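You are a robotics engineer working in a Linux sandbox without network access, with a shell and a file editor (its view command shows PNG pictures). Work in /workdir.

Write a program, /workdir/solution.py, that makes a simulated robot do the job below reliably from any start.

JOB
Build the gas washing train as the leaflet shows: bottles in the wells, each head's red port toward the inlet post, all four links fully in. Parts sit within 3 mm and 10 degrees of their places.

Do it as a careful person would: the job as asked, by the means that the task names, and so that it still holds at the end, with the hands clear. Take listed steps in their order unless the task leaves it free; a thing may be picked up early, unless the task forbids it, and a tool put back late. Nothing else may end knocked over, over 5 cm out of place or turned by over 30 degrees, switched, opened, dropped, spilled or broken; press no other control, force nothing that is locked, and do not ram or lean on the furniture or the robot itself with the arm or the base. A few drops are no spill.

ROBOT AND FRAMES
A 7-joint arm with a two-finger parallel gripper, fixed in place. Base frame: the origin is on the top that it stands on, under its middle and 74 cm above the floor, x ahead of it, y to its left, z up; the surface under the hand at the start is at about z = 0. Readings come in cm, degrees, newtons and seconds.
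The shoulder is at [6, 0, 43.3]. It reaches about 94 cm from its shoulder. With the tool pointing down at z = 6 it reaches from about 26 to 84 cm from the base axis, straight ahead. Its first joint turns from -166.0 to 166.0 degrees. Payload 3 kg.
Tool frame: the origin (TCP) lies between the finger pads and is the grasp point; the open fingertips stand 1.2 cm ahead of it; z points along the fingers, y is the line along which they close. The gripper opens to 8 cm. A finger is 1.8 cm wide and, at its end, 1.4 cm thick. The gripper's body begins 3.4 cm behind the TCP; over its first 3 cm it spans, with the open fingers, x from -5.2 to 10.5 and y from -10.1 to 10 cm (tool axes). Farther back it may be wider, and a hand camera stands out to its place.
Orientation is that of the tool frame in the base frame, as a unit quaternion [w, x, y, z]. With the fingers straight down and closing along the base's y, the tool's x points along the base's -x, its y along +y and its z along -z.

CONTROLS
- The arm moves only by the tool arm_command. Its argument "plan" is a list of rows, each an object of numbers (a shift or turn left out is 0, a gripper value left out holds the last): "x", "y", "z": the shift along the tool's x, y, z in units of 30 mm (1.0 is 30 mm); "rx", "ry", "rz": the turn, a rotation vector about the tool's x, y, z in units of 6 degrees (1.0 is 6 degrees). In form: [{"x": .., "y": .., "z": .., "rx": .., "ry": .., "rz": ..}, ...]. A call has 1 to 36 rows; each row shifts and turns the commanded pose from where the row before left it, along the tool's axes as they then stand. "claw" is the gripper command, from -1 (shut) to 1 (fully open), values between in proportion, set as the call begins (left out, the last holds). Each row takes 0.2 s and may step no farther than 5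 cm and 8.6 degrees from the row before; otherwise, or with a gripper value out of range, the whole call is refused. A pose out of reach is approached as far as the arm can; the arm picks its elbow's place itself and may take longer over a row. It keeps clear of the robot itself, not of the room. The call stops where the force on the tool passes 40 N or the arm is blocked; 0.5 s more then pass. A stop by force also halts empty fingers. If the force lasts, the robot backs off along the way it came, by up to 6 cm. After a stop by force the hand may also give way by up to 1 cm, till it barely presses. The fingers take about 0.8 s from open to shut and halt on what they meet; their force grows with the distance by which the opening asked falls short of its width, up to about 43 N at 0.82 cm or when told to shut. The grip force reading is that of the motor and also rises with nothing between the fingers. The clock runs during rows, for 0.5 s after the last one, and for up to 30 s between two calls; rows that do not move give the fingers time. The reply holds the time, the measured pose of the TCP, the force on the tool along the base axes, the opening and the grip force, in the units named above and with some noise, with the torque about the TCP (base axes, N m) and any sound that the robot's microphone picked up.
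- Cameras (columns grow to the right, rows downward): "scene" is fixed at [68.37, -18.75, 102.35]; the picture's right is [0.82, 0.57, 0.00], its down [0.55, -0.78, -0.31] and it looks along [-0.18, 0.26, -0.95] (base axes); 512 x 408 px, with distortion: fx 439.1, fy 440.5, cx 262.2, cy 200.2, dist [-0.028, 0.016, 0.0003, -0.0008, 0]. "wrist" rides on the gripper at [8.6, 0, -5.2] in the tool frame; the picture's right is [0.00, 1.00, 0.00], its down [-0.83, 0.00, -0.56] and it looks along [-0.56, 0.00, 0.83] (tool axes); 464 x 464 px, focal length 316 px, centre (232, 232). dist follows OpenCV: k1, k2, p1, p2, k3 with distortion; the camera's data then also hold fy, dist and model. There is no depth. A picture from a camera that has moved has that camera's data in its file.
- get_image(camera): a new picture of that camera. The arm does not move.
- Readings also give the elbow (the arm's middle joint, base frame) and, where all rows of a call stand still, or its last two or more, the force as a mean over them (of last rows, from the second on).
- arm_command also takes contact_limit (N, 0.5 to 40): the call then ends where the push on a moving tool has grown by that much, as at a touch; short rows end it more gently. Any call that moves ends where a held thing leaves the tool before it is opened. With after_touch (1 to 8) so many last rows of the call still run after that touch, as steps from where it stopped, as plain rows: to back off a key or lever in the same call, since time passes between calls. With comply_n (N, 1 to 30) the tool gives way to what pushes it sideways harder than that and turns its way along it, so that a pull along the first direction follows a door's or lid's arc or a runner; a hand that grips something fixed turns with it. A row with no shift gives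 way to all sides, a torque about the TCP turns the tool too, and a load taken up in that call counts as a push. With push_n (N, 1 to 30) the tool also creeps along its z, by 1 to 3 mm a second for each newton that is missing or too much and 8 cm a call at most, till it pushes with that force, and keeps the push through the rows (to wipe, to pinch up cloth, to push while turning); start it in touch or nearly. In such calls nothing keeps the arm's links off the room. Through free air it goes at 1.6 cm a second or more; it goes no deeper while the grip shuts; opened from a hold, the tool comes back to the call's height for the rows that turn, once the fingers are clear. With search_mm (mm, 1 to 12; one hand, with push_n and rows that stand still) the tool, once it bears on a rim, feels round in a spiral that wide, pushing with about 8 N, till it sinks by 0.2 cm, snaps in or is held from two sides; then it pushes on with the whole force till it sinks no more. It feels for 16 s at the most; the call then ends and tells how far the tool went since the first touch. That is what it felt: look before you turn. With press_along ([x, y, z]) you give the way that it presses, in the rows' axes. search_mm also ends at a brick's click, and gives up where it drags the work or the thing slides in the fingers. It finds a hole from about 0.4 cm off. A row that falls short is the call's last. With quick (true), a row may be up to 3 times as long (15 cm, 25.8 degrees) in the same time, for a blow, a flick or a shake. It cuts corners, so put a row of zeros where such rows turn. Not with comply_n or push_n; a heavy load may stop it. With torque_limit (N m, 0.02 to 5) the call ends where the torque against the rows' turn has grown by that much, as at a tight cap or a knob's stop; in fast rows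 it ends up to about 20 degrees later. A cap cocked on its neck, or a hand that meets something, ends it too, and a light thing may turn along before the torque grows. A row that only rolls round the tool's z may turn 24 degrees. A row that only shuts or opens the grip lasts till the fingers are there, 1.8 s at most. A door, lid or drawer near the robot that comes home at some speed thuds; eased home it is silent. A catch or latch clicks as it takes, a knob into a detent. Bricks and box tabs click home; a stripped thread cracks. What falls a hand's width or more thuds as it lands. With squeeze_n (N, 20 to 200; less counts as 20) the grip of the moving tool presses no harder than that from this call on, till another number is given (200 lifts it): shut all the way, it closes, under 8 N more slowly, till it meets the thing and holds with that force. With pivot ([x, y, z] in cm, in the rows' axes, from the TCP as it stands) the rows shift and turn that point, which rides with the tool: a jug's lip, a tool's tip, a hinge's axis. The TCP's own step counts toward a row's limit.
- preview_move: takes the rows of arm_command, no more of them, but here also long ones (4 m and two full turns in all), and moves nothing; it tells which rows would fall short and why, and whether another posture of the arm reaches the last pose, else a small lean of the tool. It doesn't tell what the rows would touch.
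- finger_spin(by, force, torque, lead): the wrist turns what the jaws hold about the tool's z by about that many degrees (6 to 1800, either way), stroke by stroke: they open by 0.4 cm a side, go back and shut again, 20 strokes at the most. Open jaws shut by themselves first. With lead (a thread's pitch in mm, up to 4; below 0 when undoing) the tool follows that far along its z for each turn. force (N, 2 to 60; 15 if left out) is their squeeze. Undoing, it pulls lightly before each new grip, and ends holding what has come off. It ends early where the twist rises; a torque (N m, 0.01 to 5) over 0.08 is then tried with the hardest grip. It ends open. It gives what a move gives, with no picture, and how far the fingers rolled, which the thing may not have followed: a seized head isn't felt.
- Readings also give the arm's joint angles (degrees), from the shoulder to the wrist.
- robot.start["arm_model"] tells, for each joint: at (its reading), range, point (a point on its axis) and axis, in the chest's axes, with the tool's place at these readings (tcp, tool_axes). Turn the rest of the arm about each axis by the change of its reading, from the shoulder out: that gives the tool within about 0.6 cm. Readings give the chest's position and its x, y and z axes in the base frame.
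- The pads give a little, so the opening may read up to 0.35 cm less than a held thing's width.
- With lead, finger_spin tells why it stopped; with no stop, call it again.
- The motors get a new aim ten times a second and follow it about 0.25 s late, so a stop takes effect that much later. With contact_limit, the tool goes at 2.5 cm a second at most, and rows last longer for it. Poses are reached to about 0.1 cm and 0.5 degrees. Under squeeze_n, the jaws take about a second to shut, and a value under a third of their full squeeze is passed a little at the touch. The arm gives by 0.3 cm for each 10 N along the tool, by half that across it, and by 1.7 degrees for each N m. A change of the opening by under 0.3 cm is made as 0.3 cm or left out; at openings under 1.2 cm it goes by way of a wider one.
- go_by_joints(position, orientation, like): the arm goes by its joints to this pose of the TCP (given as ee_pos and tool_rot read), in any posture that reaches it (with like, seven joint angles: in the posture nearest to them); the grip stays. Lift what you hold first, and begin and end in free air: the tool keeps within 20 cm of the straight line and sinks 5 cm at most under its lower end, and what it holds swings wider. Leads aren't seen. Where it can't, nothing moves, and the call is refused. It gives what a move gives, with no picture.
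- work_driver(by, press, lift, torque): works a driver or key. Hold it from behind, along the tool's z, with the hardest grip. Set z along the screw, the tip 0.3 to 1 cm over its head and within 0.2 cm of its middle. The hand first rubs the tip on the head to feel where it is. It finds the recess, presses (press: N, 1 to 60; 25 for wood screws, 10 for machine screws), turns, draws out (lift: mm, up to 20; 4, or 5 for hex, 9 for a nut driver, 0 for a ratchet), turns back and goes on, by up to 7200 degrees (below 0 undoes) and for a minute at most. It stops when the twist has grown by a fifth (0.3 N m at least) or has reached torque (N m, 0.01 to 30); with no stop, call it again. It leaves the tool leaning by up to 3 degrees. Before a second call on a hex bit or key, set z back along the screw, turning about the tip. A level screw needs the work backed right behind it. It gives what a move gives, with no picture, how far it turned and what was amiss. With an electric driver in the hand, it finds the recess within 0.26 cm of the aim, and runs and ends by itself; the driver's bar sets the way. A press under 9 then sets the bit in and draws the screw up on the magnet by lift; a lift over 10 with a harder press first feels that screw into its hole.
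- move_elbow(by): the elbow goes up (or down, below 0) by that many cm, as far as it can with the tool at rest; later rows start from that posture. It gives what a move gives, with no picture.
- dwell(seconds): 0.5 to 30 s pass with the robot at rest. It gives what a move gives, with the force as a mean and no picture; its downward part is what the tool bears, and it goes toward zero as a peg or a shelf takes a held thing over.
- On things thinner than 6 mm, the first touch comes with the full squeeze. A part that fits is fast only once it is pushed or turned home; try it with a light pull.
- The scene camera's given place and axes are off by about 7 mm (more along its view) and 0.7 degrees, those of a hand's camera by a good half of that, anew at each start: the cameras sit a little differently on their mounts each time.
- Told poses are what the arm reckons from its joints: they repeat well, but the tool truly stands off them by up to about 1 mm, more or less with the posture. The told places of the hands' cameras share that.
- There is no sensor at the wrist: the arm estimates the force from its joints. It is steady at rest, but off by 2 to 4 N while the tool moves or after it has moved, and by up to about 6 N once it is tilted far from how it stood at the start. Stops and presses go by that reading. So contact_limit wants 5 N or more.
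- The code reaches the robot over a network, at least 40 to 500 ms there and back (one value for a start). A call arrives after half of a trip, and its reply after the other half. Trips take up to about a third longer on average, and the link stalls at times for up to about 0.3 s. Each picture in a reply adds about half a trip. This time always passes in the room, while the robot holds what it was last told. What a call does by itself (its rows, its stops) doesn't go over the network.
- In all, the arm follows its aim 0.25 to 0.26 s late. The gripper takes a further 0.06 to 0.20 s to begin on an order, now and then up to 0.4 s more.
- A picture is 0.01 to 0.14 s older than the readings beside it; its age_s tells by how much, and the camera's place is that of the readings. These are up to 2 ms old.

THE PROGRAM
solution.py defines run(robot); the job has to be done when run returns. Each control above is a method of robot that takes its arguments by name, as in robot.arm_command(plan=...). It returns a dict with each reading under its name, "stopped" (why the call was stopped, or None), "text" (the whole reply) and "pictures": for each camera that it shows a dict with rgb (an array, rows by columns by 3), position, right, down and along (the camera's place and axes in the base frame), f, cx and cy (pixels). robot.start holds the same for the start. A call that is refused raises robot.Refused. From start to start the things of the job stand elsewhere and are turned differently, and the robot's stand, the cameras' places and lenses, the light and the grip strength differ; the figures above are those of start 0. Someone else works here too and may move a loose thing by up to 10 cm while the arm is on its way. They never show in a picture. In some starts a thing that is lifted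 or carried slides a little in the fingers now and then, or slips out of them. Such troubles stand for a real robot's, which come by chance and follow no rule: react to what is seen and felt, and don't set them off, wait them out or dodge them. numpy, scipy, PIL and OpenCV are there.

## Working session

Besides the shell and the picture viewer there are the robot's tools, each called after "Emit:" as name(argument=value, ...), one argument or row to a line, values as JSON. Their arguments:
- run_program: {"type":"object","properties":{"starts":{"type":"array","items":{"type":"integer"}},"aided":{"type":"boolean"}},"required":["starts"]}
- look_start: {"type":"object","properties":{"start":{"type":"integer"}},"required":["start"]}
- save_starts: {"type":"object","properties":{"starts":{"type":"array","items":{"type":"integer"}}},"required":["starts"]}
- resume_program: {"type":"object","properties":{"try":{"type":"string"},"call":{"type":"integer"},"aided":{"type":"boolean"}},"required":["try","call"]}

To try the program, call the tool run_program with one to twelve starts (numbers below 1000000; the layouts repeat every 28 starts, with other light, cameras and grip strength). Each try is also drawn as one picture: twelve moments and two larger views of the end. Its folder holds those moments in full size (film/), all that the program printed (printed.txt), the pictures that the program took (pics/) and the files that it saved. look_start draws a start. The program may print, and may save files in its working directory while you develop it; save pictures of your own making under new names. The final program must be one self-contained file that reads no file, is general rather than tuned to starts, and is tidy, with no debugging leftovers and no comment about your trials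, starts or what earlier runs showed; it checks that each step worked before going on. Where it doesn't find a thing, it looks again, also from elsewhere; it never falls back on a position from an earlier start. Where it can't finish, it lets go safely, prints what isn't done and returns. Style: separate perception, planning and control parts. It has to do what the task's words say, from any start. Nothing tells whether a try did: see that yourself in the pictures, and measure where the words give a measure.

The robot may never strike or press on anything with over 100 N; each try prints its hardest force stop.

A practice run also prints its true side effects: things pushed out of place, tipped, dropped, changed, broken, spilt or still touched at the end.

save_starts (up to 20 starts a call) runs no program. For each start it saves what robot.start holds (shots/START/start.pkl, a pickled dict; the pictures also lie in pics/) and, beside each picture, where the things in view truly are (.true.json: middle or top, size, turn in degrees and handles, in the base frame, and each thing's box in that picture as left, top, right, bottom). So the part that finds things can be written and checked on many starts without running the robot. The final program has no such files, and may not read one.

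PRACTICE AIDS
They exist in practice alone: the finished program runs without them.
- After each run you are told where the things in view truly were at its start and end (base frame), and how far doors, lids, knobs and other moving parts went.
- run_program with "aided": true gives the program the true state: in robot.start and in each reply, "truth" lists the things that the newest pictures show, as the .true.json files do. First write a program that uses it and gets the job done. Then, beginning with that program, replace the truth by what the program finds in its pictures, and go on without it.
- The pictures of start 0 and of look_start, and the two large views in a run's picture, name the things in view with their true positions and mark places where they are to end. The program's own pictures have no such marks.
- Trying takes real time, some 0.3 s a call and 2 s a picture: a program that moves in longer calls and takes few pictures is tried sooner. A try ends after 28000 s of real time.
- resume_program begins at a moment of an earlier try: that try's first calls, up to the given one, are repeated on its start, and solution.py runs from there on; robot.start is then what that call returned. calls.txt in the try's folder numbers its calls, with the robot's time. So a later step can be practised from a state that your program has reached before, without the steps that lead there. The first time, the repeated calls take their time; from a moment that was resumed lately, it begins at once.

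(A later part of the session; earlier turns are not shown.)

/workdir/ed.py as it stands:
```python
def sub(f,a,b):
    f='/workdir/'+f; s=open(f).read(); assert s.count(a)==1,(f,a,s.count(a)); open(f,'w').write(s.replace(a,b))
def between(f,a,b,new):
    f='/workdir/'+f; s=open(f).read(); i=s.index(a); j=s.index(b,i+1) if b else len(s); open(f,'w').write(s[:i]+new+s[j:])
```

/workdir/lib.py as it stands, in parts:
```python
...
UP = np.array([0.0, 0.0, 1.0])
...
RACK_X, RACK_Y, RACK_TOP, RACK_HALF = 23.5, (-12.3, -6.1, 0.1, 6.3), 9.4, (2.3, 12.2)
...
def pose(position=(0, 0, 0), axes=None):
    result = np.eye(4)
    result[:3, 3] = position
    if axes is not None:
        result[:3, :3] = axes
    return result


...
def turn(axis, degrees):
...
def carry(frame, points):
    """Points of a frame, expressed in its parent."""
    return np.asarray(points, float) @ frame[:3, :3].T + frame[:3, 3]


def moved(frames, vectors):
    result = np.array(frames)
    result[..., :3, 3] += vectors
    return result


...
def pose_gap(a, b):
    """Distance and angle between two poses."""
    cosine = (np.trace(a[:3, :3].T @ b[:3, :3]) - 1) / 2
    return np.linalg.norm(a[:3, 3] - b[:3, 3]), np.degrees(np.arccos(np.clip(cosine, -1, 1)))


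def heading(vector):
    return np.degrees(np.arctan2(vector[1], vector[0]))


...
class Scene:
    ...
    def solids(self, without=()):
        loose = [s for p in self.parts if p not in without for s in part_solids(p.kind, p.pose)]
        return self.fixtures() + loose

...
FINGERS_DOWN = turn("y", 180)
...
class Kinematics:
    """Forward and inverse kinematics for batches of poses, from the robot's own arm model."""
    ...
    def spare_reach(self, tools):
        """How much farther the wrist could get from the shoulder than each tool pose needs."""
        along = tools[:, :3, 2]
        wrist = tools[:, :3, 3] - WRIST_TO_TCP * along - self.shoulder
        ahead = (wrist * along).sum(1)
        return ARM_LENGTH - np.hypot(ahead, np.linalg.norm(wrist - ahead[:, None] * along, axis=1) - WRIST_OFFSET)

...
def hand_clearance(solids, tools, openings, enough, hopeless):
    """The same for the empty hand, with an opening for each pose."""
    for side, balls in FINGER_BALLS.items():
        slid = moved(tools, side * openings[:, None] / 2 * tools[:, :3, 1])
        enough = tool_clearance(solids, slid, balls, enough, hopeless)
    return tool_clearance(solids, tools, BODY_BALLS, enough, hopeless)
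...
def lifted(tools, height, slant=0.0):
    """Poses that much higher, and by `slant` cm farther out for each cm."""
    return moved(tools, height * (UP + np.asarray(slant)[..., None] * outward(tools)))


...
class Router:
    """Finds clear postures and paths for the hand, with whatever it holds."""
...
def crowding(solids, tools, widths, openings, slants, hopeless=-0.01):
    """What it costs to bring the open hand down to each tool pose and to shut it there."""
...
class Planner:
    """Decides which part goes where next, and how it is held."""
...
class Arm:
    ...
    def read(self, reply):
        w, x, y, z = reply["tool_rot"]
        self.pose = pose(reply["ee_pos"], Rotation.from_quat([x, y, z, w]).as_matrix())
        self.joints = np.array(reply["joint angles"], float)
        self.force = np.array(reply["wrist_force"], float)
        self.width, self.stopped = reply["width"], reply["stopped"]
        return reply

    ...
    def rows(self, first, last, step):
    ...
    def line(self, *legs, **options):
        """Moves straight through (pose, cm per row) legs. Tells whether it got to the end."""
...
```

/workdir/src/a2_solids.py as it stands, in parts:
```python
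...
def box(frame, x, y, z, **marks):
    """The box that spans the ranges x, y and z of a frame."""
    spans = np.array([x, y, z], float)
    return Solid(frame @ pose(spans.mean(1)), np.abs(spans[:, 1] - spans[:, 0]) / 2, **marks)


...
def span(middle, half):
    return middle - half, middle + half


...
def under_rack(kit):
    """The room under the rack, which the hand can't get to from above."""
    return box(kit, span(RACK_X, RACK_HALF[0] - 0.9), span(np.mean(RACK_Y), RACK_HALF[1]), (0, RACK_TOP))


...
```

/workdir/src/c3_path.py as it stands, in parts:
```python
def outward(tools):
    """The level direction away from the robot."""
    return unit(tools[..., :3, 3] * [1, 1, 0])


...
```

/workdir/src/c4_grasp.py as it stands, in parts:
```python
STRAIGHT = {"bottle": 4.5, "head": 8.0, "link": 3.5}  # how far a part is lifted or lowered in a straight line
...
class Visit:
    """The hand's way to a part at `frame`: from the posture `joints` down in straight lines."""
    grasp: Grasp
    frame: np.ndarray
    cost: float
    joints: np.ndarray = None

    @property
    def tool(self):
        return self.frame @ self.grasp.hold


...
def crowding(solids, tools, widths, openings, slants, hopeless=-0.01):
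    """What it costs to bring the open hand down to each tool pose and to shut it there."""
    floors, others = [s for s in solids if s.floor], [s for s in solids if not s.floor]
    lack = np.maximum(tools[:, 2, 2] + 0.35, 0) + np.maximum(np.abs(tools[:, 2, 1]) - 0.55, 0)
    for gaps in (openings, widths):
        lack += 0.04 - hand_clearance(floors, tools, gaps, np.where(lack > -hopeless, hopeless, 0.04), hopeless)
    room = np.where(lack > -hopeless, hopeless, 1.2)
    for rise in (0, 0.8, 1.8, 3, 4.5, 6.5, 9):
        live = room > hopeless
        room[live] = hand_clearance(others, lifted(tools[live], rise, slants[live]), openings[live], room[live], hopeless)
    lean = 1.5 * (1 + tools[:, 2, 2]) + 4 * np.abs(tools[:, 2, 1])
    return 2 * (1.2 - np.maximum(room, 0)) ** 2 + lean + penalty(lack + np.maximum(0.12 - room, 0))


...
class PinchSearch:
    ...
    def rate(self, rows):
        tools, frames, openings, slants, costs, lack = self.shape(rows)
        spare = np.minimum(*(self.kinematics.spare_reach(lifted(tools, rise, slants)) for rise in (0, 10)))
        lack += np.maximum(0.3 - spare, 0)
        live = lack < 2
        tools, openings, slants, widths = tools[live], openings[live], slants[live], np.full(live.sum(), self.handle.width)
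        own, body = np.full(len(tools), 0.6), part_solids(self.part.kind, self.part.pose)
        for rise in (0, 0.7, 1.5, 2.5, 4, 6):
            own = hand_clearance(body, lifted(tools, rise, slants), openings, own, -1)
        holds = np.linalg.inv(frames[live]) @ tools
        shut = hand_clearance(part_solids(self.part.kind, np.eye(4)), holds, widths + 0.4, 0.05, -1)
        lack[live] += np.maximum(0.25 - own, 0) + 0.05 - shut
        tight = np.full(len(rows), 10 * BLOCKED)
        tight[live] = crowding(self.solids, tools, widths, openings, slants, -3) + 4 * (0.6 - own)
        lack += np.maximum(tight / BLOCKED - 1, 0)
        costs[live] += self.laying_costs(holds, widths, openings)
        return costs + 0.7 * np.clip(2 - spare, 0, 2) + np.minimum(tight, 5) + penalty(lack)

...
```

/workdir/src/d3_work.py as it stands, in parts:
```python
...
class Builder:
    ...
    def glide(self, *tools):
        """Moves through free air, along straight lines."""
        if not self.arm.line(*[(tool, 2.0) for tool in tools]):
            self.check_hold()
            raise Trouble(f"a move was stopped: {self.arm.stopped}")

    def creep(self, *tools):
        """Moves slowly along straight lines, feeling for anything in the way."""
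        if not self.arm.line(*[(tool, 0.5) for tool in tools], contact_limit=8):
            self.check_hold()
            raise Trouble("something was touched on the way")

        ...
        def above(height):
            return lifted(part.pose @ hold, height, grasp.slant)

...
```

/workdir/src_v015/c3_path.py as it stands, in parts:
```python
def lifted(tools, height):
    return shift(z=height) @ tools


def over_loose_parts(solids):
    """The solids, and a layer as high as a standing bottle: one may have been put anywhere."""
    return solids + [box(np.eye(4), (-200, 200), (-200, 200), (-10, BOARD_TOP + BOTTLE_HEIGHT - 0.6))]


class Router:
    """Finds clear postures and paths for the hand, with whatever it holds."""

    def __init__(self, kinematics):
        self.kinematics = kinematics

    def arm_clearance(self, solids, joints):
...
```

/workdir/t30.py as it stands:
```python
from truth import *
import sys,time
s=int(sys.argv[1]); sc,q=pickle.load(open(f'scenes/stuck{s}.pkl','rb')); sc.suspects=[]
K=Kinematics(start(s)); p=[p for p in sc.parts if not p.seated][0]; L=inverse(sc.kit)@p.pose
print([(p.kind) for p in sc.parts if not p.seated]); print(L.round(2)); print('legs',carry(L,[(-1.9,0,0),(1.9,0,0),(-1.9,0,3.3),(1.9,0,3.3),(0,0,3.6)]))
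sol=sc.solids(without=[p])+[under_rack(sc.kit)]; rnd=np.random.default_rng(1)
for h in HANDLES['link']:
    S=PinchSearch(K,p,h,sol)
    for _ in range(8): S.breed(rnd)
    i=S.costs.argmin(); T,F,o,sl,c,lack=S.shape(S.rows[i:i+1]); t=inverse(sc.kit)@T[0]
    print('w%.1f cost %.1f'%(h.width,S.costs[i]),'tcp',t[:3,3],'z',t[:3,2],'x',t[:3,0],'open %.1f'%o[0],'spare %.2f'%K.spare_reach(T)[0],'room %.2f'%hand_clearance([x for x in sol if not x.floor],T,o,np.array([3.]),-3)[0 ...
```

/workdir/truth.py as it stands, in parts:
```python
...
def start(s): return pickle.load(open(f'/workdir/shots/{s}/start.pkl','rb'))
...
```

```bash
cd /workdir; cat src/d3_work.py; cat src/d1_arm.py
```

```text
ENTRY = {"bottle": BLOCK_TOP - WELL_FLOOR, "head": 1.3, "link": PORT_DEPTH}  # how deep a part goes into its seat
MOST_TROUBLES, MOST_MOVES = 14, 50


class Builder:
    """Carries the moves out and checks each step."""

    def __init__(self, robot):
        self.arm, self.scene = Arm(robot), Scene()
        self.lookout = Lookout(self.arm, self.scene)
        self.planner = Planner(self.arm.router, self.scene)
        self.held, self.grasp, self.origin, self.moves = None, None, None, 0

    def glide(self, *tools):
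        """Moves through free air, along straight lines."""
        if not self.arm.line(*[(tool, 2.0) for tool in tools]):
            self.check_hold()
            raise Trouble(f"a move was stopped: {self.arm.stopped}")

    def creep(self, *tools):
        """Moves slowly along straight lines, feeling for anything in the way."""
        if not self.arm.line(*[(tool, 0.5) for tool in tools], contact_limit=8):
            self.check_hold()
            raise Trouble("something was touched on the way")

    def check_hold(self):
        """Raises Trouble if the part has left the fingers."""
        if self.held is not None and abs(self.arm.width - self.grasp.width + 0.05) > min(0.45, 0.7 * self.grasp.width):
            part, self.held = self.held, None
            part.pose = self.arm.pose @ inverse(self.grasp.hold)
            self.lookout.forget(part)
            raise Trouble(f"the {part.kind} is not in the fingers")

    def hand(self, opening):
        """The balls that cover the hand and what it holds."""
        return hand_balls(opening) + (load_balls(self.held.kind, inverse(self.grasp.hold)) if self.held else [])

    def hover(self, visit):
        """Brings the hand over a place. Returns the tool's pose there."""
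        try:
            if not self.arm.travel(self.scene.solids(without=[self.held]), visit.joints, self.hand(visit.grasp.opening)):
                raise Trouble("no clear way was found")
        finally:
            self.check_hold()
        return self.arm.aim

    def pick(self, part, visit):
        """Takes a part and lifts it."""
        arm, grasp, hold = self.arm, visit.grasp, inverse(part.pose) @ visit.tool

        def above(height):
            return lifted(part.pose @ hold, height, grasp.slant)

        arm.claw(grasp.opening)
        top = self.hover(visit)
        view = self.lookout.look()
        self.lookout.confirm(part, view)
        self.lookout.check_surroundings(view, part.mark)
        self.creep(above(STRAIGHT[part.kind]), above(3.5))
        self.lookout.confirm(part, self.lookout.look())
        self.glide(above(3.0))
        if not any(arm.line((above(0), 0.5), contact_limit=7) or pose_gap(arm.pose, above(0))[0] < 0.35 for _ in range(2)):
            self.lookout.forget(part)
            arm.router.shunned.append(visit.joints)
            raise Trouble(f"the hand met something on its way to the {part.kind}")
        if arm.stopped:
            self.glide(lifted(arm.pose, 0.1))
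        arm.claw(0)
        off = inverse(above(0)) @ arm.pose
        off[1, 3] = 0  # the fingers bring the part to their middle
        width = grasp.width if grasp.exact else max(arm.width + 0.05, 0.3)
        self.held, self.grasp = part, replace(grasp, hold=grasp.hold @ off, width=width)
        self.origin = replace(visit, frame=above(0) @ inverse(grasp.hold))
        self.check_hold()
        self.glide(lifted(arm.aim, STRAIGHT[part.kind], grasp.slant), top)
        self.check_hold()

    def look_at_load(self):
        """Measures how the part sits in the fingers. Returns the view."""
        view, part = self.lookout.look(), self.held
        frame = fit_held(part.kind, view, view.tool @ inverse(self.grasp.hold)) if self.grasp.exact else None
        if frame is not None:
            self.grasp = replace(self.grasp, hold=inverse(frame) @ view.tool)
        part.pose = view.tool @ inverse(self.grasp.hold)
        return view

    def over(self, frame, height):
        """The tool's pose that puts the held part that high over a frame."""
        return lifted(frame @ self.grasp.hold, height, self.grasp.slant)

    def height_over(self, frame):
        return self.arm.pose[2, 3] - self.over(frame, 0)[2, 3]

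    def push_home(self, goal):
        """Lowers the held part into its seat. Tells whether it is all the way in."""
        arm = self.arm
        for feel in (True, False):
            arm.line((lifted(arm.aim, self.over(goal, -0.7)[2, 3] - arm.aim[2, 3]), 0.5), contact_limit=8)
            self.check_hold()
            if self.height_over(goal) < 0.3:
                return True
            if feel:
                arm.feel_for_hole()
        return False

    def seat(self, move):
        """Puts the held part into the train."""
        kind = move.part.kind
        top = self.hover(move.place)
        for _ in range(3):
            goal = self.lookout.find_seat(move, self.look_at_load())
            if kind == "head":  # its dip tube is off the middle and goes in first
                entry = goal @ shift(x=0.6)
                self.creep(self.over(entry, STRAIGHT[kind]))
                if not self.arm.line((self.over(entry, 5.0), 0.5), contact_limit=7):
                    self.glide(self.over(entry, STRAIGHT[kind]), top)
                    continue
            else:
                self.creep(self.over(goal, STRAIGHT[kind]))
            self.creep(self.over(goal, ENTRY[kind] + 1.2))
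            self.look_at_load()
            self.creep(self.over(goal, ENTRY[kind] + 0.7))
            if self.push_home(goal):
                return self.release(goal, top)
            self.glide(lifted(self.arm.aim, STRAIGHT[kind] - ENTRY[kind]), top)
        raise Trouble(f"the {kind} did not go in")

    def park(self, visit):
        """Sets the held part down at a spare place."""
        kind, frame, slack = self.held.kind, visit.frame, 0.4 if self.grasp.exact else 1.6
        top = self.hover(visit)
        self.look_at_load()
        self.creep(self.over(frame, STRAIGHT[kind]))
        self.look_at_load()
        self.creep(self.over(frame, STRAIGHT[kind] - 1.5))
        self.arm.line((self.over(frame, slack), 0.5), (self.over(frame, -0.15), 0.1), contact_limit=6)
        self.check_hold()
        if self.height_over(frame) > slack:
            self.scene.suspects.append(frame[:3, 3])
            raise Trouble("something is in the way at the spare place")
        self.release(frame, top)

    def draw(self, tow):
        """Hooks a link with the held head's dip tube and draws it along."""
        self.hover(tow.start)
        self.look_at_load()
        self.creep(self.over(tow.start.frame, 3.0))
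        self.look_at_load()
        self.lookout.forget(tow.link)
        self.creep(self.over(tow.start.frame, 0))
        first = self.arm.pose
        self.creep(self.over(tow.end.frame, 0))
        tow.link.pose = moved(tow.link.pose, self.arm.pose[:3, 3] - first[:3, 3])
        self.glide(lifted(self.arm.aim, STRAIGHT["head"]), self.arm.kinematics.forward(tow.end.joints)[0][0])

    def release(self, frame, top):
        """Lets go of the part, backs off and checks that it stays where it was put."""
        part, self.held = self.held, None
        part.pose, part.level = frame, True
        if part.kind == "bottle" and not part.upright:
            part.pose = frame_along(frame[:3, 3], frame[:3, 2])
        self.arm.claw(self.grasp.opening)
        self.glide(lifted(self.arm.aim, STRAIGHT[part.kind], self.grasp.slant), top)
        if self.grasp.exact:
            self.lookout.confirm(part, self.lookout.look())
            part.seated = self.scene.seat_of(part) is not None
        else:
            self.lookout.forget(part)
            self.lookout.find_anew(part)

    def rise(self):
        """Takes the hand up, out from among the parts."""
        for tool in self.planner.escape(self.arm.pose, self.arm.joints, self.hand(self.arm.width), self.held):
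            if not self.arm.line((tool, 1.0), contact_limit=12):
                break

    def make_safe(self):
        """Empties the hand, at a spare place or else where the part came from, and takes it up."""
        for attempt in range(5):
            try:
                self.check_hold()
                if self.held is None:
                    break
                self.rise()
                origin = replace(self.origin, grasp=self.grasp)
                visit = self.planner.refuge(self.held, origin, self.arm.joints) if attempt < 3 else None
                self.park(visit or origin)
            except Trouble as trouble:
                print(f"{trouble}; trying again")
        if self.held is not None:
            self.arm.line((lifted(self.arm.aim, -25), 0.5), contact_limit=6)
            self.lookout.forget(self.held)
            self.held = None
        if self.arm.shut:
            self.arm.claw(self.grasp.opening)
        self.rise()

    def step(self):
        """Makes the next move. Tells whether the job is done."""
        if not any(self.scene.open_seats(kind) for kind in STAGES):
            self.lookout.audit()
            if any(self.scene.open_seats(kind) for kind in STAGES):
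                raise Trouble("the train is not as it should be")
            return True
        move = self.planner.next_move(self.arm.joints)
        if move is None:
            self.arm.router.shunned.clear()
            for part in self.scene.parts[:]:
                if not part.seated:
                    self.lookout.forget(part)
            raise Trouble("no way was found to go on")
        move.part.moves += 1
        self.moves += 1
        self.pick(move.part, move.pick)
        tow = None
        if move.seats and move.part.kind == "head":
            tow = needed_tow(self.planner, self.held, self.grasp, self.arm.joints)
        if tow is not None:
            self.draw(tow)
        if move.seats:
            self.seat(move)
        else:
            self.park(move.place)
        if tow is not None:
            self.lookout.find_anew(tow.link)
        return False

    def build(self):
        """Works until the job is done or too much has gone wrong. Tells whether it is done."""
        for _ in range(MOST_TROUBLES):
            try:
                if self.scene.kit is None:
                    self.lookout.take_stock(self.lookout.find_bench(), OUTSKIRTS)
                else:
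                    self.lookout.survey()
                while self.moves < MOST_MOVES:
                    if self.step():
                        return True
                return False
            except Trouble as trouble:
                print(f"{trouble}; looking again")
                self.make_safe()
        return False


def run(robot):
    builder = Builder(robot)
    if builder.build():
        print("The gas washing train is built.")
    elif builder.scene.kit is None:
        print("Nothing is done: the kit was not found.")
    else:
        print("Not done:", ", ".join(f"{kind} {index + 1}" for kind in STAGES for index in builder.scene.open_seats(kind)))
# ======================================================================================
# Control
# ======================================================================================


class Arm:
    """The robot's commands, in terms of base-frame poses."""

    def __init__(self, robot):
        self.robot = robot
        self.kinematics = Kinematics(robot.start)
        self.router = Router(self.kinematics)
        self.read(robot.start)
        self.aim, self.shut = self.pose, False

    def read(self, reply):
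        w, x, y, z = reply["tool_rot"]
        self.pose = pose(reply["ee_pos"], Rotation.from_quat([x, y, z, w]).as_matrix())
        self.joints = np.array(reply["joint angles"], float)
        self.force = np.array(reply["wrist_force"], float)
        self.width, self.stopped = reply["width"], reply["stopped"]
        return reply

    def swing(self, joints, splits=2):
        """Goes to a posture by the joints; with a load, in short swings. Tells whether the robot accepted them."""
        if np.abs(joints - self.joints)[:6].max() > (45 if self.shut else 90):
            return self.swing((self.joints + joints) / 2, splits) and self.swing(joints, splits)
        target = self.kinematics.forward(joints)[0][0]
        x, y, z, w = Rotation.from_matrix(target[:3, :3]).as_quat().tolist()
        try:
            self.read(self.robot.go_by_joints(position=target[:3, 3].tolist(), orientation=[w, x, y, z],
                                              like=joints.tolist()))
        except self.robot.Refused:
            return splits > 0 and self.swing((self.joints + joints) / 2, splits - 1) and self.swing(joints, splits - 1)
        self.aim = self.pose if self.stopped else target
        if self.stopped:
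            raise Trouble(f"a move was stopped: {self.stopped}")
        return True

    def travel(self, solids, joints, balls):
        """Goes to a posture on a clear way. Tells whether it got there."""
        for refused in range(5):
            stops = next(itertools.islice(self.router.routes(solids, self.joints, joints, balls), refused, None), None)
            if stops is not None and all(self.swing(stop) for stop in stops):
                return True
            if (stops is None or refused == 2) and not self.back_off(solids, balls):
                break
        self.router.shunned.append(joints)
        return False

    def back_off(self, solids, balls):
        """Takes the tool straight toward a roomy place, as far as the way is clear. Tells whether it moved."""
        first = self.aim
        way = (52 - np.linalg.norm(first[:2, 3])) * outward(first) + max(34 - first[2, 3], 0) * UP
        steps = np.array([moved(first, share * way) for share in np.linspace(0, 1, 12)])
        room = tool_clearance(over_loose_parts(solids), steps, balls)
        last = steps[np.cumprod(room > min(room[0] - 0.1, 1.3)).sum() - 1]
        if pose_gap(first, last)[0] < 3:
            return False
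        if not self.line((last, 2.0)):
            raise Trouble(f"a move was stopped: {self.stopped}")
        return True

    def rows(self, first, last, step):
        spin = Rotation.from_matrix(first[:3, :3].T @ last[:3, :3]).as_rotvec(degrees=True)
        way = last[:3, 3] - first[:3, 3]
        count = max(1, int(np.ceil(max(np.linalg.norm(way) / step, np.linalg.norm(spin) / 6))))
        rows = []
        for i in range(count):
            axes = first[:3, :3] @ Rotation.from_rotvec(spin * i / count, degrees=True).as_matrix()
            values = np.r_[axes.T @ way / 3, spin / 6] / count
            rows.append(dict(zip(("x", "y", "z", "rx", "ry", "rz"), values.tolist())))
        return rows

    def line(self, *legs, **options):
        """Moves straight through (pose, cm per row) legs. Tells whether it got to the end."""
        rows, last = [], self.aim
        for target, step in legs:
            rows += self.rows(last, target, step)
            last = target
        for first in range(0, len(rows), 36):
            self.read(self.robot.arm_command(plan=rows[first:first + 36], **options))
            if self.stopped:
                self.aim = self.pose
                return False
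        self.aim = last
        return True

    def feel_for_hole(self):
        """Feels round in a small spiral, pushing down lightly, till the held part sinks in."""
        down = (-self.pose[2, :3]).tolist()
        self.read(self.robot.arm_command(plan=[{}] * 5, push_n=8, search_mm=4, press_along=down))
        self.aim = pose(self.pose[:3, 3], self.aim[:3, :3])

    def claw(self, opening):
        """Sets the opening; 0 grips with the full force."""
        self.shut = opening == 0
        rows = 2 + int(abs(self.width - opening) / 2.5)
        self.read(self.robot.arm_command(plan=[{}] * rows, claw=min(opening, 8.0) / 4 - 1))

    def picture(self, camera):
        return self.robot.get_image(camera=camera)["pictures"][camera]
```

```bash
cd /workdir; cat src/d2_look.py; cat src/c3_path.py
```

```text
# Where the hand's camera stands and what it aims at, in the kit's frame; for some, the way the fingers face.
OVERVIEW = (((-20, -6, 43), (-28, -4, 0)), ((-4, -12, 43), (-5, -5, 0)), ((15, -10, 43), (17, -5, 0)))
CALIBRATION = (((0, -22, 25), (-2, -6, 4), 90), ((-6, -7, 27), (-7, -7, 5), 180), ((-10, -7, 27), (-8, -7, 5), 0))
SURVEY = (((-22, -20, 40), (-27, -18, 0)), ((-24, 6, 40), (-26, 9, 0)), ((-3, 8, 40), (-3, 14, 0)),
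          ((13, 2, 32), (14, 4, 3)), ((24, 11, 37), (27, 12, 0)), ((27, 0, 34), (25, 0, 0)),
          ((22, -22, 36), (27, -17, 0)))
OUTSKIRTS = tuple(((x * 0.85, min(y * 0.8, 12), 38), (x, y, 0)) for x, y in (
    (-42, -12), (-42, 12), (-25, 26), (25, 24), (40, 10), (40, -14), (14, -28), (-14, -28)))
AUDIT = (((-9, -17, 29), (-4, 0, 12)), ((3, -7, 33), (1, 0, 12)), ((14, -17, 29), (6, 0, 12)))
# The same in the base frame, for when the kit has not been found.
SEARCH = (((38, -8, 45), (45, -20, 0)), ((50, 0, 45), (72, 0, 0)), ((38, 8, 45), (45, 20, 0)))


class Lookout:
    """Takes the hand's camera round and keeps the scene up to date."""

    def __init__(self, arm, scene):
        self.arm, self.scene = arm, scene
        self.camera = HandCamera(arm.robot.start["pictures"]["wrist"], arm.pose)
        self.evidence = {}  # for each part, the views taken since it last moved
        self.studied = []  # points that close-ups were taken of
        self.alarms = []  # points where something unknown has been glimpsed before
        self.lost_near = None

    def look(self):
        return self.camera.view(self.arm.picture("wrist"), self.arm.pose[:3, 3], self.arm.width)

    def look_from(self, sights, facings=range(0, 360, 30)):
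        """A list with the view from the best of the sights (eye, target, cost); empty if none can be had."""
        solids, balls = self.scene.solids(), hand_balls(self.arm.width)
        for joints in itertools.islice(self.arm.router.viewpoints(solids, self.arm.joints, balls, sights, facings), 4):
            if self.arm.travel(solids, joints, balls):
                return [self.look()]
        return []

    def tour(self, kit, stations):
        views = []
        for eye, target, *facing in stations:
            eye, target = carry(kit, eye), carry(kit, target)
            outward = unit(eye * [1, 1, 0])
            sights = [(eye + a * outward + b * UP, target, (abs(a) + b) / 8) for a, b in (
                (0, 0), (-6, 0), (6, 0), (0, 5), (-13, 0))]
            facings = [heading(kit[:3, 0]) + f + d for f in facing for d in (0, -30, 30)] or range(0, 360, 30)
            views += self.look_from(sights, facings)
        return views

    def close_ups(self, point):
        """Views of a point from three sides."""
        views, screens = [], self.scene.screens()
        self.studied.append(point)
        for bearing in heading(point) + np.array([180, 60, -60]):
            eyes = [(point + distance * (turn("z", bearing + aside) @ turn("y", slant))[:3, 2],
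                     abs(aside) / 50 + abs(slant - 35) / 25 + (distance - 21) / 6)
                    for aside in (0, -40, 40) for slant in (35, 18) for distance in (21, 27)]
            views += self.look_from([(eye, point, cost + 3 * any(s.hides(eye, point) for s in screens))
                                     for eye, cost in eyes])
        return views

    def find_bench(self):
        """Finds the kit, the error of the camera's mount and the leaflet. Returns the views taken."""
        scene, views = self.scene, []
        for bearing in (0, 45, -45, 0):
            score, kit = find_kit(views + [View(self.arm.picture("scene"))])
            if score > 0.3:
                scene.kit = kit
                views = self.tour(kit, OVERVIEW)
                score, kit = find_kit(views)
            if score > 0.3:
                scene.kit = kit
                views += self.tour(kit, CALIBRATION + SURVEY)
                scene.kit, self.camera.error = calibrate(views, kit)
                if scene.kit is not None:
                    scene.leaflet = find_leaflet(views, scene.kit)
                    return views
            scene.kit = None
            views = self.tour(turn("z", bearing), SEARCH)
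        raise Trouble("the kit was not found")

    def forget(self, part):
        self.scene.parts.remove(part)
        self.evidence.pop(part, None)
        self.lost_near = part.mark

    def register(self, views):
        """Adds the parts that the views show to the scene. Returns them and the blue spots left unexplained."""
        scene = self.scene
        for part in scene.parts[:]:
            if part not in self.evidence or self.evidence[part] is not views:
                if sum(is_gone(part, view, scene.screens()) for view in views) > 1:
                    self.forget(part)
        sites = [site for site in scene.head_sites()
                 if all(np.linalg.norm(head.mark - site[:3, 3]) > 2 for head in scene.of_kind("head"))]
        heads = [find_head(views, site, scene.screens()) for site in sites if "head" in scene.missing()]
        found = [Part("head", frame, level=True) for frame in heads if frame is not None]
        scene.parts += found
        blue, spots = find_blue_parts(views, scene)
        for part in blue:
            settle(part, views, scene)
        scene.parts += blue
        for part in found + blue:
            part.seated, self.evidence[part] = scene.seat_of(part) is not None, views
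        return found + blue, spots

    def is_news(self, point):
        return self.scene.is_near(point) and all(np.linalg.norm(point - seen) > 3.5 for seen in self.studied)

    def take_stock(self, views, stations):
        """Looks on until all parts are known. Parts that lie, and unclear spots, get close-ups."""
        scene, stations = self.scene, list(stations)
        while True:
            found, spots = self.register(views)
            lying = [part for part in found if not part.upright and self.is_news(part.mark)]
            leads = [point for point in (spot.at_height(2.5) for spot in spots) if self.is_news(point)]
            if lying:
                for part in lying:
                    self.forget(part)
                    views += self.close_ups(part.mark)
            elif not scene.missing():
                break
            elif leads and len(self.studied) < 6:
                views += self.close_ups(leads[0])
            elif stations:
                views += self.tour(scene.kit, stations[:3])
                del stations[:3]
            else:
                break
        self.studied, scene.suspects = [], []

    def stations(self):
        """The places to look from, starting with those nearest to where something has last changed."""
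        stations = OVERVIEW + SURVEY + AUDIT[::2]
        if self.lost_near is not None:
            stations = sorted(stations, key=lambda s: np.linalg.norm((carry(self.scene.kit, s[1]) - self.lost_near)[:2]))
        return [*stations, *OUTSKIRTS]

    def survey(self):
        """Brings the scene up to date after something has changed."""
        stations = self.stations()
        self.take_stock(self.tour(self.scene.kit, stations[:3]), stations[3:])

    def find_anew(self, part):
        """Finds out how a forgotten part lies, from about where it is thought to be."""
        known = list(self.scene.parts)
        self.take_stock(self.close_ups(part.mark), self.stations())
        for found in self.scene.of_kind(part.kind):
            if found not in known:
                found.moves = part.moves

    def check_surroundings(self, view, point):
        """Raises Trouble if the view shows that something has been moved near the point."""
        scene = self.scene
        for part in scene.parts:
            if not part.seated and is_gone(part, view, scene.solids(without=[part])):
                self.forget(part)
                raise Trouble(f"a {part.kind} is no longer where it was")
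        for spot in strange_spots(view, scene):
            places = spot.at_height(np.array([2.5, BOARD_TOP + BAND_Z]))
            near = np.linalg.norm((places - point)[:, :2], axis=1).min() < 13 and scene.is_near(places[0])
            if near and all(np.linalg.norm(places[0] - alarm) > 4 for alarm in self.alarms):
                self.lost_near = places[0]
                self.alarms.append(places[0])
                raise Trouble("something unknown is in the way")

    def confirm(self, part, view):
        """Refines a part's pose with a new view, if it is in sight. Raises Trouble if the part isn't there."""
        screens = self.scene.screens(without=[part])
        if not in_sight(part, view, screens):
            return
        frame = find_again(part, view, screens)
        if frame is None or np.linalg.norm(Part(part.kind, frame).mark - part.mark) > 0.6:
            self.forget(part)
            raise Trouble(f"a {part.kind} is not where it should be")
        if part.level:
            part.pose = frame
        else:
            self.evidence[part] = self.evidence[part] + [view]
            part.pose = fit_part(part.kind, self.evidence[part], part.pose, screens, FREE, (0.25, 0.12))[0]

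    def find_seat(self, move, view):
        """The pose that a part has to end in, from where the view shows the well, the bottle or the ports."""
        scene, kind, frame = self.scene, move.part.kind, move.place.frame
        screens = scene.screens(without=[move.part])
        index = scene.seat_of(Part(kind, frame))
        if kind == "bottle":
            rim = moved(frame, (BLOCK_TOP - WELL_FLOOR) * UP)[:3, 3]
            seen = locate_well([view], rim, screens)
            return frame if seen is None or np.linalg.norm(seen - rim) > 0.3 else moved(frame, seen - rim)
        if kind == "head":
            bottle = scene.seated_at("bottle", index)
            self.confirm(bottle, view)
            return moved(frame, (bottle.pose[:3, 3] - frame[:3, 3]) * [1, 1, 0])
        ports = []
        for place, red in ((index - 1, False), (index, True)):
            top = scene.seated_at("head", place).pose if place >= 0 else scene.kit @ shift(POST_X, 0, TRAIN_TOP)
            port = carry(top, (-PORT_OFFSET if red else PORT_OFFSET, 0, 0))
            seen = locate_port([view], port, red, screens)
            ports.append(port if seen is None or np.linalg.norm(seen - port) > 0.35 else seen)
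        line = (ports[1] - ports[0]) * np.sign((ports[1] - ports[0]) @ frame[:3, 0])
        return shift(*np.mean(ports, 0)[:2], frame[2, 3]) @ turn("z", heading(line))

    def audit(self):
        """Looks at the finished train; forgets the parts that aren't in their seats."""
        views = self.tour(self.scene.kit, AUDIT)
        for part in self.scene.parts[:]:
            frame, (mark, _) = fit_part(part.kind, views, part.pose, self.scene.screens(without=[part]), SNUG)
            seen = Part(part.kind, frame)
            if mark < 0.3 or self.scene.seat_of(seen) is None or abs(seen.mark[2] - part.mark[2]) > 0.25:
                self.forget(part)
def outward(tools):
    """The level direction away from the robot."""
    return unit(tools[..., :3, 3] * [1, 1, 0])


def lifted(tools, height, slant=0.0):
    """Poses that much higher, and by `slant` cm farther out for each cm."""
    return moved(tools, height * (UP + np.asarray(slant)[..., None] * outward(tools)))


def over_loose_parts(solids):
    """The solids, and a layer as high as a standing bottle: one may have been put anywhere."""
    return solids + [box(np.eye(4), (-200, 200), (-200, 200), (-10, BOARD_TOP + BOTTLE_HEIGHT - 0.6))]


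class Router:
    """Finds clear postures and paths for the hand, with whatever it holds."""

    def __init__(self, kinematics):
        self.kinematics = kinematics
        self.shunned = []  # postures that the arm could not get to

    def is_shunned(self, joints):
        return any(np.abs(joints - other).max() < 20 for other in self.shunned)

    def arm_clearance(self, solids, joints):
        centres, radii = self.kinematics.arm_balls(joints)
        return np.min([(solid.distance(centres) - radii).min(1) for solid in solids], axis=0)

    def is_clear(self, solids, stops, balls):
        """Whether swings through the postures keep a margin; it may be narrower near an end that is in a tight spot."""
        joints = np.concatenate([np.linspace(a, b, int(np.abs(b - a).max() / 1.5) + 3) for a, b in zip(stops, stops[1:])])
        travel = np.r_[0, np.abs(np.diff(joints, axis=0)).max(1).cumsum()]

        def keeps(room, margin, slack, gain):
            ramp = np.minimum(room[0] + gain * travel, room[-1] + gain * (travel[-1] - travel)) - slack
            return bool((room >= np.minimum(margin, ramp)).all())

        return (keeps(self.arm_clearance(solids, joints), 0.6, 0.8, 0.03)
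                and keeps(tool_clearance(solids, self.kinematics.forward(joints)[0], balls), 1.6, 0.15, 0.06))

    def raised(self, joints, height, share=0.0):
        """A posture with the tool turned as before, at least that high, and by a share nearer to easy reach."""
        tool = self.kinematics.forward(joints)[0][0]
        for pull in share * (np.linalg.norm(tool[:2, 3]) - 52) + np.array([0, 4, -6, 10, -14]):
            target = moved(tool, UP * max(height - tool[2, 3], 3) - pull * outward(tool))
            result, reached = self.kinematics.follow(target[None], joints[None], 40)
            if reached[0]:
                return result[0]
        return joints

    def detours(self, first, last):
        yield [last]
        for height, share in ((20, 0), (28, 0), (28, 0.7), (38, 0), (38, 1), (48, 0.5)):
            start, end = self.raised(first, height, share), self.raised(last, height, share)
            yield from ([start, last], [end, last], [start, end, last])
        start, end, random = self.raised(first, 34, 0.8), self.raised(last, 34, 0.8), np.random.default_rng(0)
        for spread in np.linspace(0, 1, 16):
            hub = (start + end) / 2 * [1, 0, 0, 0, spread, 0, 1] + [0, -5, 0, 132, 0, 53, 0]
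            hub += spread * random.uniform(-1, 1, 7) * [40, 12, 20, 12, 40, 40, 60]
            yield [start, np.clip(hub, self.kinematics.low + 8, self.kinematics.high - 8), end, last]

    def routes(self, solids, first, last, balls):
        """Lists of postures to swing through on a clear way from first to last, the simplest first."""
        solids = over_loose_parts(solids)
        for stops in self.detours(first, last):
            if self.is_clear(solids, [first] + stops, balls):
                yield stops

    def has_route(self, solids, first, last, balls):
        return not self.is_shunned(last) and any(self.routes(solids, first, last, balls))

    def viewpoints(self, solids, joints, balls, sights, facings):
        """Postures for those of the sights (eye, target, cost) that are clear and in reach, the best first."""
        tools = np.array([camera_tool(eye, target, facing) for eye, target, _ in sights for facing in facings])
        costs = np.repeat([cost for _, _, cost in sights], len(facings)) + (1 + tools[:, 2, 2])
        clear = np.flatnonzero(tool_clearance(over_loose_parts(solids), tools, balls) > 1.7)
        clear = clear[np.argsort(costs[clear])]
        for first in range(0, len(clear), 36):
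            batch = clear[first:first + 36]
            options = [(costs[index] + self.kinematics.strain(q) + np.abs(q - joints).max() / 150, q)
                       for index, postures in zip(batch, self.kinematics.postures(tools[batch], thorough=False))
                       for q in postures]
            options.sort(key=lambda option: option[0])
            yield from (q for _, q in options if self.arm_clearance(solids, q)[0] > 0.6 and not self.is_shunned(q))


def camera_tool(eye, target, facing):
    """The tool pose that puts the hand's camera at eye, aimed at target, the fingers toward `facing`."""
    along = unit(np.subtract(target, eye))
    right = unit(np.cross(turn("z", facing)[:3, 0] + 0.3 * UP, along))
    return pose(eye, np.c_[right, np.cross(along, right), along]) @ inverse(CAMERA_IN_TOOL)
```

```bash
cd /workdir; cat > t32.py <<'EOF'
from truth import *
import sys,time
s=int(sys.argv[1])
sc,q=pickle.load(open(f'scenes/stuck{s}.pkl','rb')); sc.suspects=[]
K=Kinematics(start(s)); R=Router(K); P=Planner(R,sc)
L=[p for p in sc.parts if not p.seated][0]
sol=sc.solids(without=[L])
def gc(point):
    b=heading(point-K.shoulder)
    tools=np.array([pose(point+1.2*UP)@turn('z',b)@turn('y',-t)@turn('x',sd)@turn('z',y)@FINGERS_DOWN for t in (0,8,16,24,32) for sd in (-20,0,20) for y in range(0,360,30)])
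    tools=tools[K.spare_reach(tools)>0.6]
    if not len(tools): return 99,0
    c=crowding(sol,lifted(tools,0.6),*np.outer([1.3,4.5,0],np.ones(len(tools))))
    return c.min(),(c<4).sum()
xs=range(20,37)
print('    '+' '.join('%3d'%x for x in xs))
for y in list(range(18,7,-1))+[4,0,-4,-8,-12]+list(range(-14,-22,-1)):
    row=[]
    for x in xs:
        z=1. if (x<31 and -17.5<y<11.5) else 0.
        c,n=gc(carry(sc.kit,(x,y,z)))
        row.append('%3d'%n if c<50 else '  .')
    print('%3d '%y+' '.join(row))
EOF
export OMP_NUM_THREADS=1; (python3 t32.py 1 >/tmp/a1.txt &) ; python3 t32.py 13; sleep 3; cat /tmp/a1.txt
```

```text
     20  21  22  23  24  25  26  27  28  29  30  31  32  33  34  35  36
 18   .   .   .   .   .   .   .   .   .   .   .   .   .   .   .   .   .
 17   .   .   .   .   .   .   .   .   .   .   .   .   .   .   .   .   .
 16   .   .   .   .   .   .   .   .   .   .   .   .   .   .   .   .   .
 15   .   .   .   .   .   .   .   .   .   .   .   .   .   .   .   .   .
 14   .   .   .   .   .   .   .   .   .   .   .   .   .   .   .   .   .
 13   .   .   .   .   .   .   .   .   .   .   .   .   .   .   .   .   .
 12   .   .   .   .   .   .   .   .   .   .   .   .   .   .   .   .   .
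 11   .   .   .   .   .   .   .   .   .   .   .   .   .   .   .   .   .
 10   1   1   .   .   .   .   .   .   .   .   .   .   .   .   .   .   .
  9   .   .   .   .   .   .   .   .   .   .   .   .   .   .   .   .   .
  8   .   .   .   .   .   .   .   .   .   .   .   .   .   .   .   .   .
  4   .   .   .   .   .   .   .   .   .   .   .   .   .   .   .   .   .
  0   .   .   .   .   .   .   .   .   .   .   .   .   .   .   .   .   .
 -4   .   .   .   .   .   .   .   .   .   .   .   .   .   .   .   .   .
 -8   .   .   .   .   .   .   .   .   .   .   .   .   .   .   .   .   .
-12   .   .   .   .   .   .   .   .   .   .   .   .   .   .   .   .   .
-14   .   .   .   .   .   .   .   .   .   .   .   .   .   .   .   .   .
-15   2   .   .   .   .   .   .   .   .   .   .   .   .   .   .   .   .
-16   4   .   .   .   .   .   .   .   .   .   .   .   .   .   .   .   .
-17   9   4   3   1   1   1   1   2   .   .   .   .   .   .   .   .   .
-18   .   .   .   .   .   .   .   .   .   .   .   .   1   1   .   .   .
-19   .   .   .   .   .   .   .   .   .   .   .   .   2   2   .   .   .
-20   1   1   2   1   1   1   1   2   2   2   .   .   2   2   .   .   .
-21  11  11   9   8   6   6   5   7   4   4   .   .   2   2   .   .   .
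     20  21  22  23  24  25  26  27  28  29  30  31  32  33  34  35  36
 18   .   .   .   .   .   .   .   .   .   .   .   .   .   .   .   .   .
 17   3   2   3   1   1   .   .   .   .   .   .   .   .   .   .   .   .
 16   2   4   4   2   1   1   .   .   .   .   .   .   .   .   .   .   .
 15   2   2   2   .   .   .   .   .   .   .   .   .   .   .   .   .   .
 14   2   1   .   .   .   .   .   .   .   .   .   .   .   .   .   .   .
 13   .   .   .   .   .   .   .   .   .   .   .   .   .   .   .   .   .
 12   .   .   .   .   .   .   .   .   .   .   .   .   .   .   .   .   .
 11   3   3   1   .   .   .   .   .   .   .   .   .   .   .   .   .   .
 10   3   1   .   .   .   .   .   .   .   .   .   .   .   .   .   .   .
  9   .   .   .   .   .   .   .   .   .   .   .   .   .   .   .   .   .
  8   .   .   .   .   .   .   .   .   .   .   .   .   .   .   .   .   .
  4   .   .   .   .   .   .   .   .   .   .   .   .   .   .   .   .   .
  0   .   .   .   .   .   .   .   .   .   .   .   .   .   .   .   .   .
 -4   .   .   .   .   .   .   .   .   .   .   .   .   .   .   .   .   .
 -8   .   .   .   .   .   .   .   .   .   .   .   .   .   .   .   .   .
-12   .   .   .   .   .   .   .   .   .   .   .   .   .   .   .   .   .
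-14   .   .   .   .   .   .   .   .   .   .   .   .   .   .   .   .   .
-15   2   2   .   .   .   .   .   .   .   .   .   .   .   .   .   .   .
-16   4   4   .   .   .   .   .   .   .   .   .   .   .   .   .   .   .
-17   9   7   3   1   1   2   2   3   4   .   2   .   .   .   .   .   .
-18   .   .   .   .   .   .   .   .   .   .   .   .   2   2   2   .   .
-19   .   .   .   .   .   .   .   1   3   2   2   .   2   2   2   1   .
-20   1   1   1   1   1   1   1   3   3   2   3   .   2   2   2   2   .
-21   7   9  11   9   7   5   5   7   7   3   4   .   2   2   .   .   .
```

```bash
cd /workdir; cp -r src src_v021; grep -n "slant" src/*.py dev.py t*.py | grep -v "^src/d2" | cut -c1-170; cat ed.py
```

```text
src/c3_path.py:6:def lifted(tools, height, slant=0.0):
src/c3_path.py:7:    """Poses that much higher, and by `slant` cm farther out for each cm."""
src/c3_path.py:8:    return moved(tools, height * (UP + np.asarray(slant)[..., None] * outward(tools)))
src/c4_grasp.py:15:    slant: float = 0.0  # of the way to the part and back
src/c4_grasp.py:115:def crowding(solids, tools, widths, openings, slants, hopeless=-0.01):
src/c4_grasp.py:124:        room[live] = hand_clearance(others, lifted(tools[live], rise, slants[live]), openings[live], room[live], hopeless)
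src/c4_grasp.py:137:    columns = zip(*((v.tool, v.grasp.width, v.grasp.opening, v.grasp.slant) for v in visits))
src/c4_grasp.py:169:    on the pads, how far the fingers drag the part as they shut, their opening and the slant of the way.
src/c4_grasp.py:177:        """For each row the tool's pose, the part's pose when pinched, the opening, the slant, a cost and a lack."""
src/c4_grasp.py:194:        slants = 0.35 * np.maximum(rows[:, 10], 0)
src/c4_grasp.py:198:        costs = 0.7 + handle.cost + 1.5 * excess ** 2 + np.abs(drags) + 3 * slants + shallow
src/c4_grasp.py:199:        return tools, frames, openings, slants, costs, 2 * np.maximum(excess - 1, 0)
src/c4_grasp.py:202:        tools, frames, openings, slants, costs, lack = self.shape(rows)
src/c4_grasp.py:203:        spare = np.minimum(*(self.kinematics.spare_reach(lifted(tools, rise, slants)) for rise in (0, 10)))
src/c4_grasp.py:206:        tools, openings, slants, widths = tools[live], openings[live], slants[live], np.full(live.sum(), self.handle.width)
src/c4_grasp.py:209:            own = hand_clearance(body, lifted(tools, rise, slants), openings, own, -1)
src/c4_grasp.py:214:        tight[live] = crowding(self.solids, tools, widths, openings, slants, -3) + 4 * (0.6 - own)
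src/c4_grasp.py:250:        return [Visit(Grasp(inverse(frame) @ tool, self.handle.width, opening, slant, exact=False), frame, cost)
src/c4_grasp.py:251:                for tool, frame, opening, slant, _, _, cost in zip(*self.shape(self.rows[chosen]), self.costs[chosen])
src/c5_plan.py:26:        low = lifted(tool, STRAIGHT[kind], grasp.slant)
src/c5_plan.py:27:        column = np.array([lifted(tool, rise, grasp.slant) for rise in np.arange(STRAIGHT[kind] + 2, 22)])
src/c5_plan.py:170:            steps = np.array([lifted(tool, 2.0, slant) for slant in (0, 0.35, 0.8, -0.8)])
src/d3_work.py:54:            return lifted(part.pose @ hold, height, grasp.slant)
src/d3_work.py:77:        self.glide(lifted(arm.aim, STRAIGHT[part.kind], grasp.slant), top)
src/d3_work.py:91:        return lifted(frame @ self.grasp.hold, height, self.grasp.slant)
src/d3_work.py:165:        self.glide(lifted(self.arm.aim, STRAIGHT[part.kind], self.grasp.slant), top)
t16.py:12:            print('  c%.1f w%.1f o%.1f sl%.2f lean %.0f spare %.2f mis %.0f'%(v.cost,v.grasp.width,v.grasp.opening,v.grasp.slant,angle_between(v.tool[:3,2],-UP)
t6.py:17:            print(s,n,m.part.kind,desc(sc,m.part.pose),'t%.0f'%m.part.tilt,'->','SEAT' if m.seats else desc(sc,m.place.frame),'' if g.exact else 'PINCH o%.1f s%.
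def sub(f,a,b):
    f='/workdir/'+f; s=open(f).read(); assert s.count(a)==1,(f,a,s.count(a)); open(f,'w').write(s.replace(a,b))
def between(f,a,b,new):
    f='/workdir/'+f; s=open(f).read(); i=s.index(a); j=s.index(b,i+1) if b else len(s); open(f,'w').write(s[:i]+new+s[j:])
```

```bash
cd /workdir; python3 - <<'EOF'
from ed import *
between('src/c3_path.py','def lifted','def over_loose_parts','''def lifted(tools, height):
    return moved(tools, height * UP)


def withdrawn(tools, height, slant):
    """Poses that much higher, on a way that slants outward up to its bend while the hand leans back to stay in reach."""
    if not np.any(slant):
        return lifted(tools, height)
    aside = outward(tools) * (np.asarray(slant) * min(height, BEND))[..., None]
    result = moved(tools, height * UP + aside)
    result[..., :3, :3] = Rotation.from_rotvec(3 * np.cross(aside, UP), degrees=True).as_matrix() @ result[..., :3, :3]
    return result


''')
s=open('src/c3_path.py').read(); open('src/c3_path.py','w').write("\nBEND = 2.0  # the height from which the hand's way up from a part is vertical\n\n\n"+s)
f='src/c4_grasp.py'
sub(f,"    slant: float = 0.0  # of the way to the part and back\n","")
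sub(f,"    cost: float\n    joints: np.ndarray = None\n","    cost: float\n    slant: float = 0.0  # of the way's last stretch\n    joints: np.ndarray = None\n")
sub(f,"    for rise in (0, 0.8, 1.8, 3, 4.5, 6.5, 9):\n        live = room > hopeless\n        room[live] = hand_clearance(others, lifted(tools[live], rise, slants[live]), openings[live], room[live], hopeless)\n",
"    for rise in (0, 0.7, 1.4, BEND, 3, 4.5, 6.5, 9):\n        live = room > hopeless\n        if live.any():\n            poses = withdrawn(tools[live], rise, slants[live])\n            room[live] = hand_clearance(others, poses, openings[live], room[live], hopeless)\n")
sub(f,"v.grasp.opening, v.grasp.slant)","v.grasp.opening, v.slant)")
sub(f,"slants = 0.35 * np.maximum(rows[:, 10], 0)","slants = 1.5 * np.maximum(rows[:, 10], 0)")
sub(f,"+ 3 * slants + shallow","+ slants + shallow")
sub(f,"lifted(tools, rise, slants)) for rise in (0, 10)))","withdrawn(tools, rise, slants)) for rise in (0, BEND)))")
sub(f,"        for rise in (0, 0.7, 1.5, 2.5, 4, 6):\n            own = hand_clearance(body, lifted(tools, rise, slants), openings, own, -1)","        for rise in (0, 0.5, 1, 1.5, BEND, 3, 4.5, 6):\n            own = hand_clearance(body, withdrawn(tools, rise, slants), openings, own, -1)")
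sub(f,"opening, slant, exact=False), frame, cost)","opening, exact=False), frame, cost, slant)")
f='src/c5_plan.py'
sub(f,"""        low = lifted(tool, STRAIGHT[kind], grasp.slant)
        column = np.array([lifted(tool, rise, grasp.slant) for rise in np.arange(STRAIGHT[kind] + 2, 22)])""",
"""        low = withdrawn(tool, STRAIGHT[kind], visit.slant)
        column = np.array([lifted(low, rise) for rise in np.arange(2, 22 - STRAIGHT[kind])])""")
sub(f,"[lifted(tool, 2.0, slant) for slant in (0, 0.35, 0.8, -0.8)]","[withdrawn(tool, height, slant) for height, slant in ((2, 0), (2, 0.5), (1, 1.3), (2, -0.8))]")
f='src/d3_work.py'
sub(f,"return lifted(part.pose @ hold, height, grasp.slant)","return withdrawn(part.pose @ hold, height, visit.slant)")
sub(f,"""        self.glide(above(3.0))
        if not any(arm.line((above(0), 0.5), contact_limit=7) or pose_gap(arm.pose, above(0))[0] < 0.35 for _ in range(2)):
""","""        self.glide(above(3.0))
        for _ in range(2):
            if arm.line((above(BEND), 0.5), (above(0), 0.5), contact_limit=7) or pose_gap(arm.pose, above(0))[0] < 0.35:
                break
        else:
""")
sub(f,"        self.glide(lifted(arm.aim, STRAIGHT[part.kind], grasp.slant), top)\n        self.check_hold()","        self.withdraw(part.kind, visit.slant, top)\n        self.check_hold()")
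sub(f,"        return lifted(frame @ self.grasp.hold, height, self.grasp.slant)","        return lifted(frame @ self.grasp.hold, height)")
sub(f,"        self.glide(lifted(self.arm.aim, STRAIGHT[part.kind], self.grasp.slant), top)","        self.withdraw(part.kind, 0, top)")
sub(f,"    def check_hold(self):",'''    def withdraw(self, kind, slant, top):
        """Takes the hand from a part's place up to the pose `top`."""
        if slant:
            self.creep(withdrawn(self.arm.aim, BEND, slant))
        self.glide(lifted(self.arm.aim, STRAIGHT[kind] - BEND * bool(slant)), top)

    def check_hold(self):''')
sub('src/a2_solids.py',"box(kit, span(RACK_X, RACK_HALF[0] - 0.9), span","box(kit, span(RACK_X, 0.3), span")
EOF
sed -i 's/g.slant/m.pick.slant/' t6.py; python3 build.py dev.py; export OMP_NUM_THREADS=1; (python3 t30.py 1 > /tmp/a1.txt 2>&1 &); python3 t30.py 13; sleep 5; cat /tmp/a1.txt
```

```text
['link']
[[ 0.71  0.   -0.71 31.47]
 [-0.71  0.   -0.71  7.46]
 [ 0.    1.    0.    1.64]
 [ 0.    0.    0.    1.  ]]
legs [[30.13  8.81  1.64]
 [32.82  6.12  1.64]
 [27.8   6.47  1.64]
 [30.48  3.78  1.64]
 [28.93  4.92  1.64]]
w4.4 cost 118.4 tcp [30.09  5.94  2.79] z [ 0.11  0.12 -0.99] x [-0.83 -0.54 -0.16] open 7.0 spare 0.30 room -0.95 drag -0.1 [0.1  0.95 0.72 0.98 1.  ]
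w1.3 cost 237.4 tcp [29.54  5.95  3.6 ] z [ 0.07  0.42 -0.91] x [-1.    0.08 -0.04] open 7.2 spare 0.61 room -0.48 drag -2.3 [ 0.62 -0.51  0.96  0.96  1.  ]
w1.8 cost 119.8 tcp [28.12  4.12  2.6 ] z [ 0.01 -0.   -1.  ] x [ 0.7  -0.72  0.01] open 5.9 spare 0.37 room -1.04 drag -1.1 [ 0.99  0.74 -0.92  0.7   0.45]
w0.6 cost 96.5 tcp [29.22  6.4   2.49] z [ 0.11 -0.01 -0.99] x [ 0.99 -0.    0.11] open 7.7 spare 0.50 room -0.52 drag -1.6 [ 0.67 -0.18 -0.21 -0.03  0.61]
w0.6 cost 9.7 tcp [32.55  5.84  2.2 ] z [ 0.39 -0.   -0.92] x [0.92 0.   0.39] open 4.5 spare 1.15 room 0.36 drag -0.0 [ 0.89  0.5  -1.   -0.33  0.01]
['link']
[[-0.94  0.27  0.2  32.4 ]
 [ 0.21 -0.01  0.98 -1.36]
 [ 0.27  0.96 -0.05  1.01]
 [ 0.    0.    0.    1.  ]]
legs [[34.19 -1.75  0.5 ]
 [30.62 -0.97  1.52]
 [34.85  1.48  0.33]
 [31.27  2.26  1.35]
 [33.12  2.16  0.83]]
w4.4 cost 186.9 tcp [30.34  0.22  2.35] z [ 0.17  0.69 -0.7 ] x [0.36 0.62 0.7 ] open 7.9 spare 0.31 room -1.79 drag 2.5 [-0.36 -0.71 -1.   -0.76  0.83]
w1.3 cost 246.5 tcp [33.22  3.68  3.03] z [ 0.36  0.3  -0.88] x [-0.92  0.26 -0.28] open 7.3 spare 0.43 room -0.98 drag -2.5 [ 0.97  1.   -0.76  1.    1.  ]
w1.8 cost 7.0 tcp [33.18  1.09  1.82] z [ 0.4  -0.01 -0.92] x [0.92 0.   0.4 ] open 6.9 spare 0.50 room 0.33 drag -1.1 [ 0.2   0.29 -0.11 -0.68  0.45]
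w0.6 cost 96.1 tcp [33.96  0.96  2.02] z [ 0.42  0.19 -0.89] x [0.89 0.13 0.44] open 6.6 spare 0.29 room 0.12 drag 2.5 [-0.48  0.23 -1.   -1.    1.  ]
w0.6 cost 103.4 tcp [31.31  0.08  2.62] z [ 0.19  0.32 -0.93] x [0.93 0.24 0.27] open 4.6 spare 0.56 room -0.53 drag 0.0 [ 0.89 -0.6  -0.16 -1.    1.  ]
```

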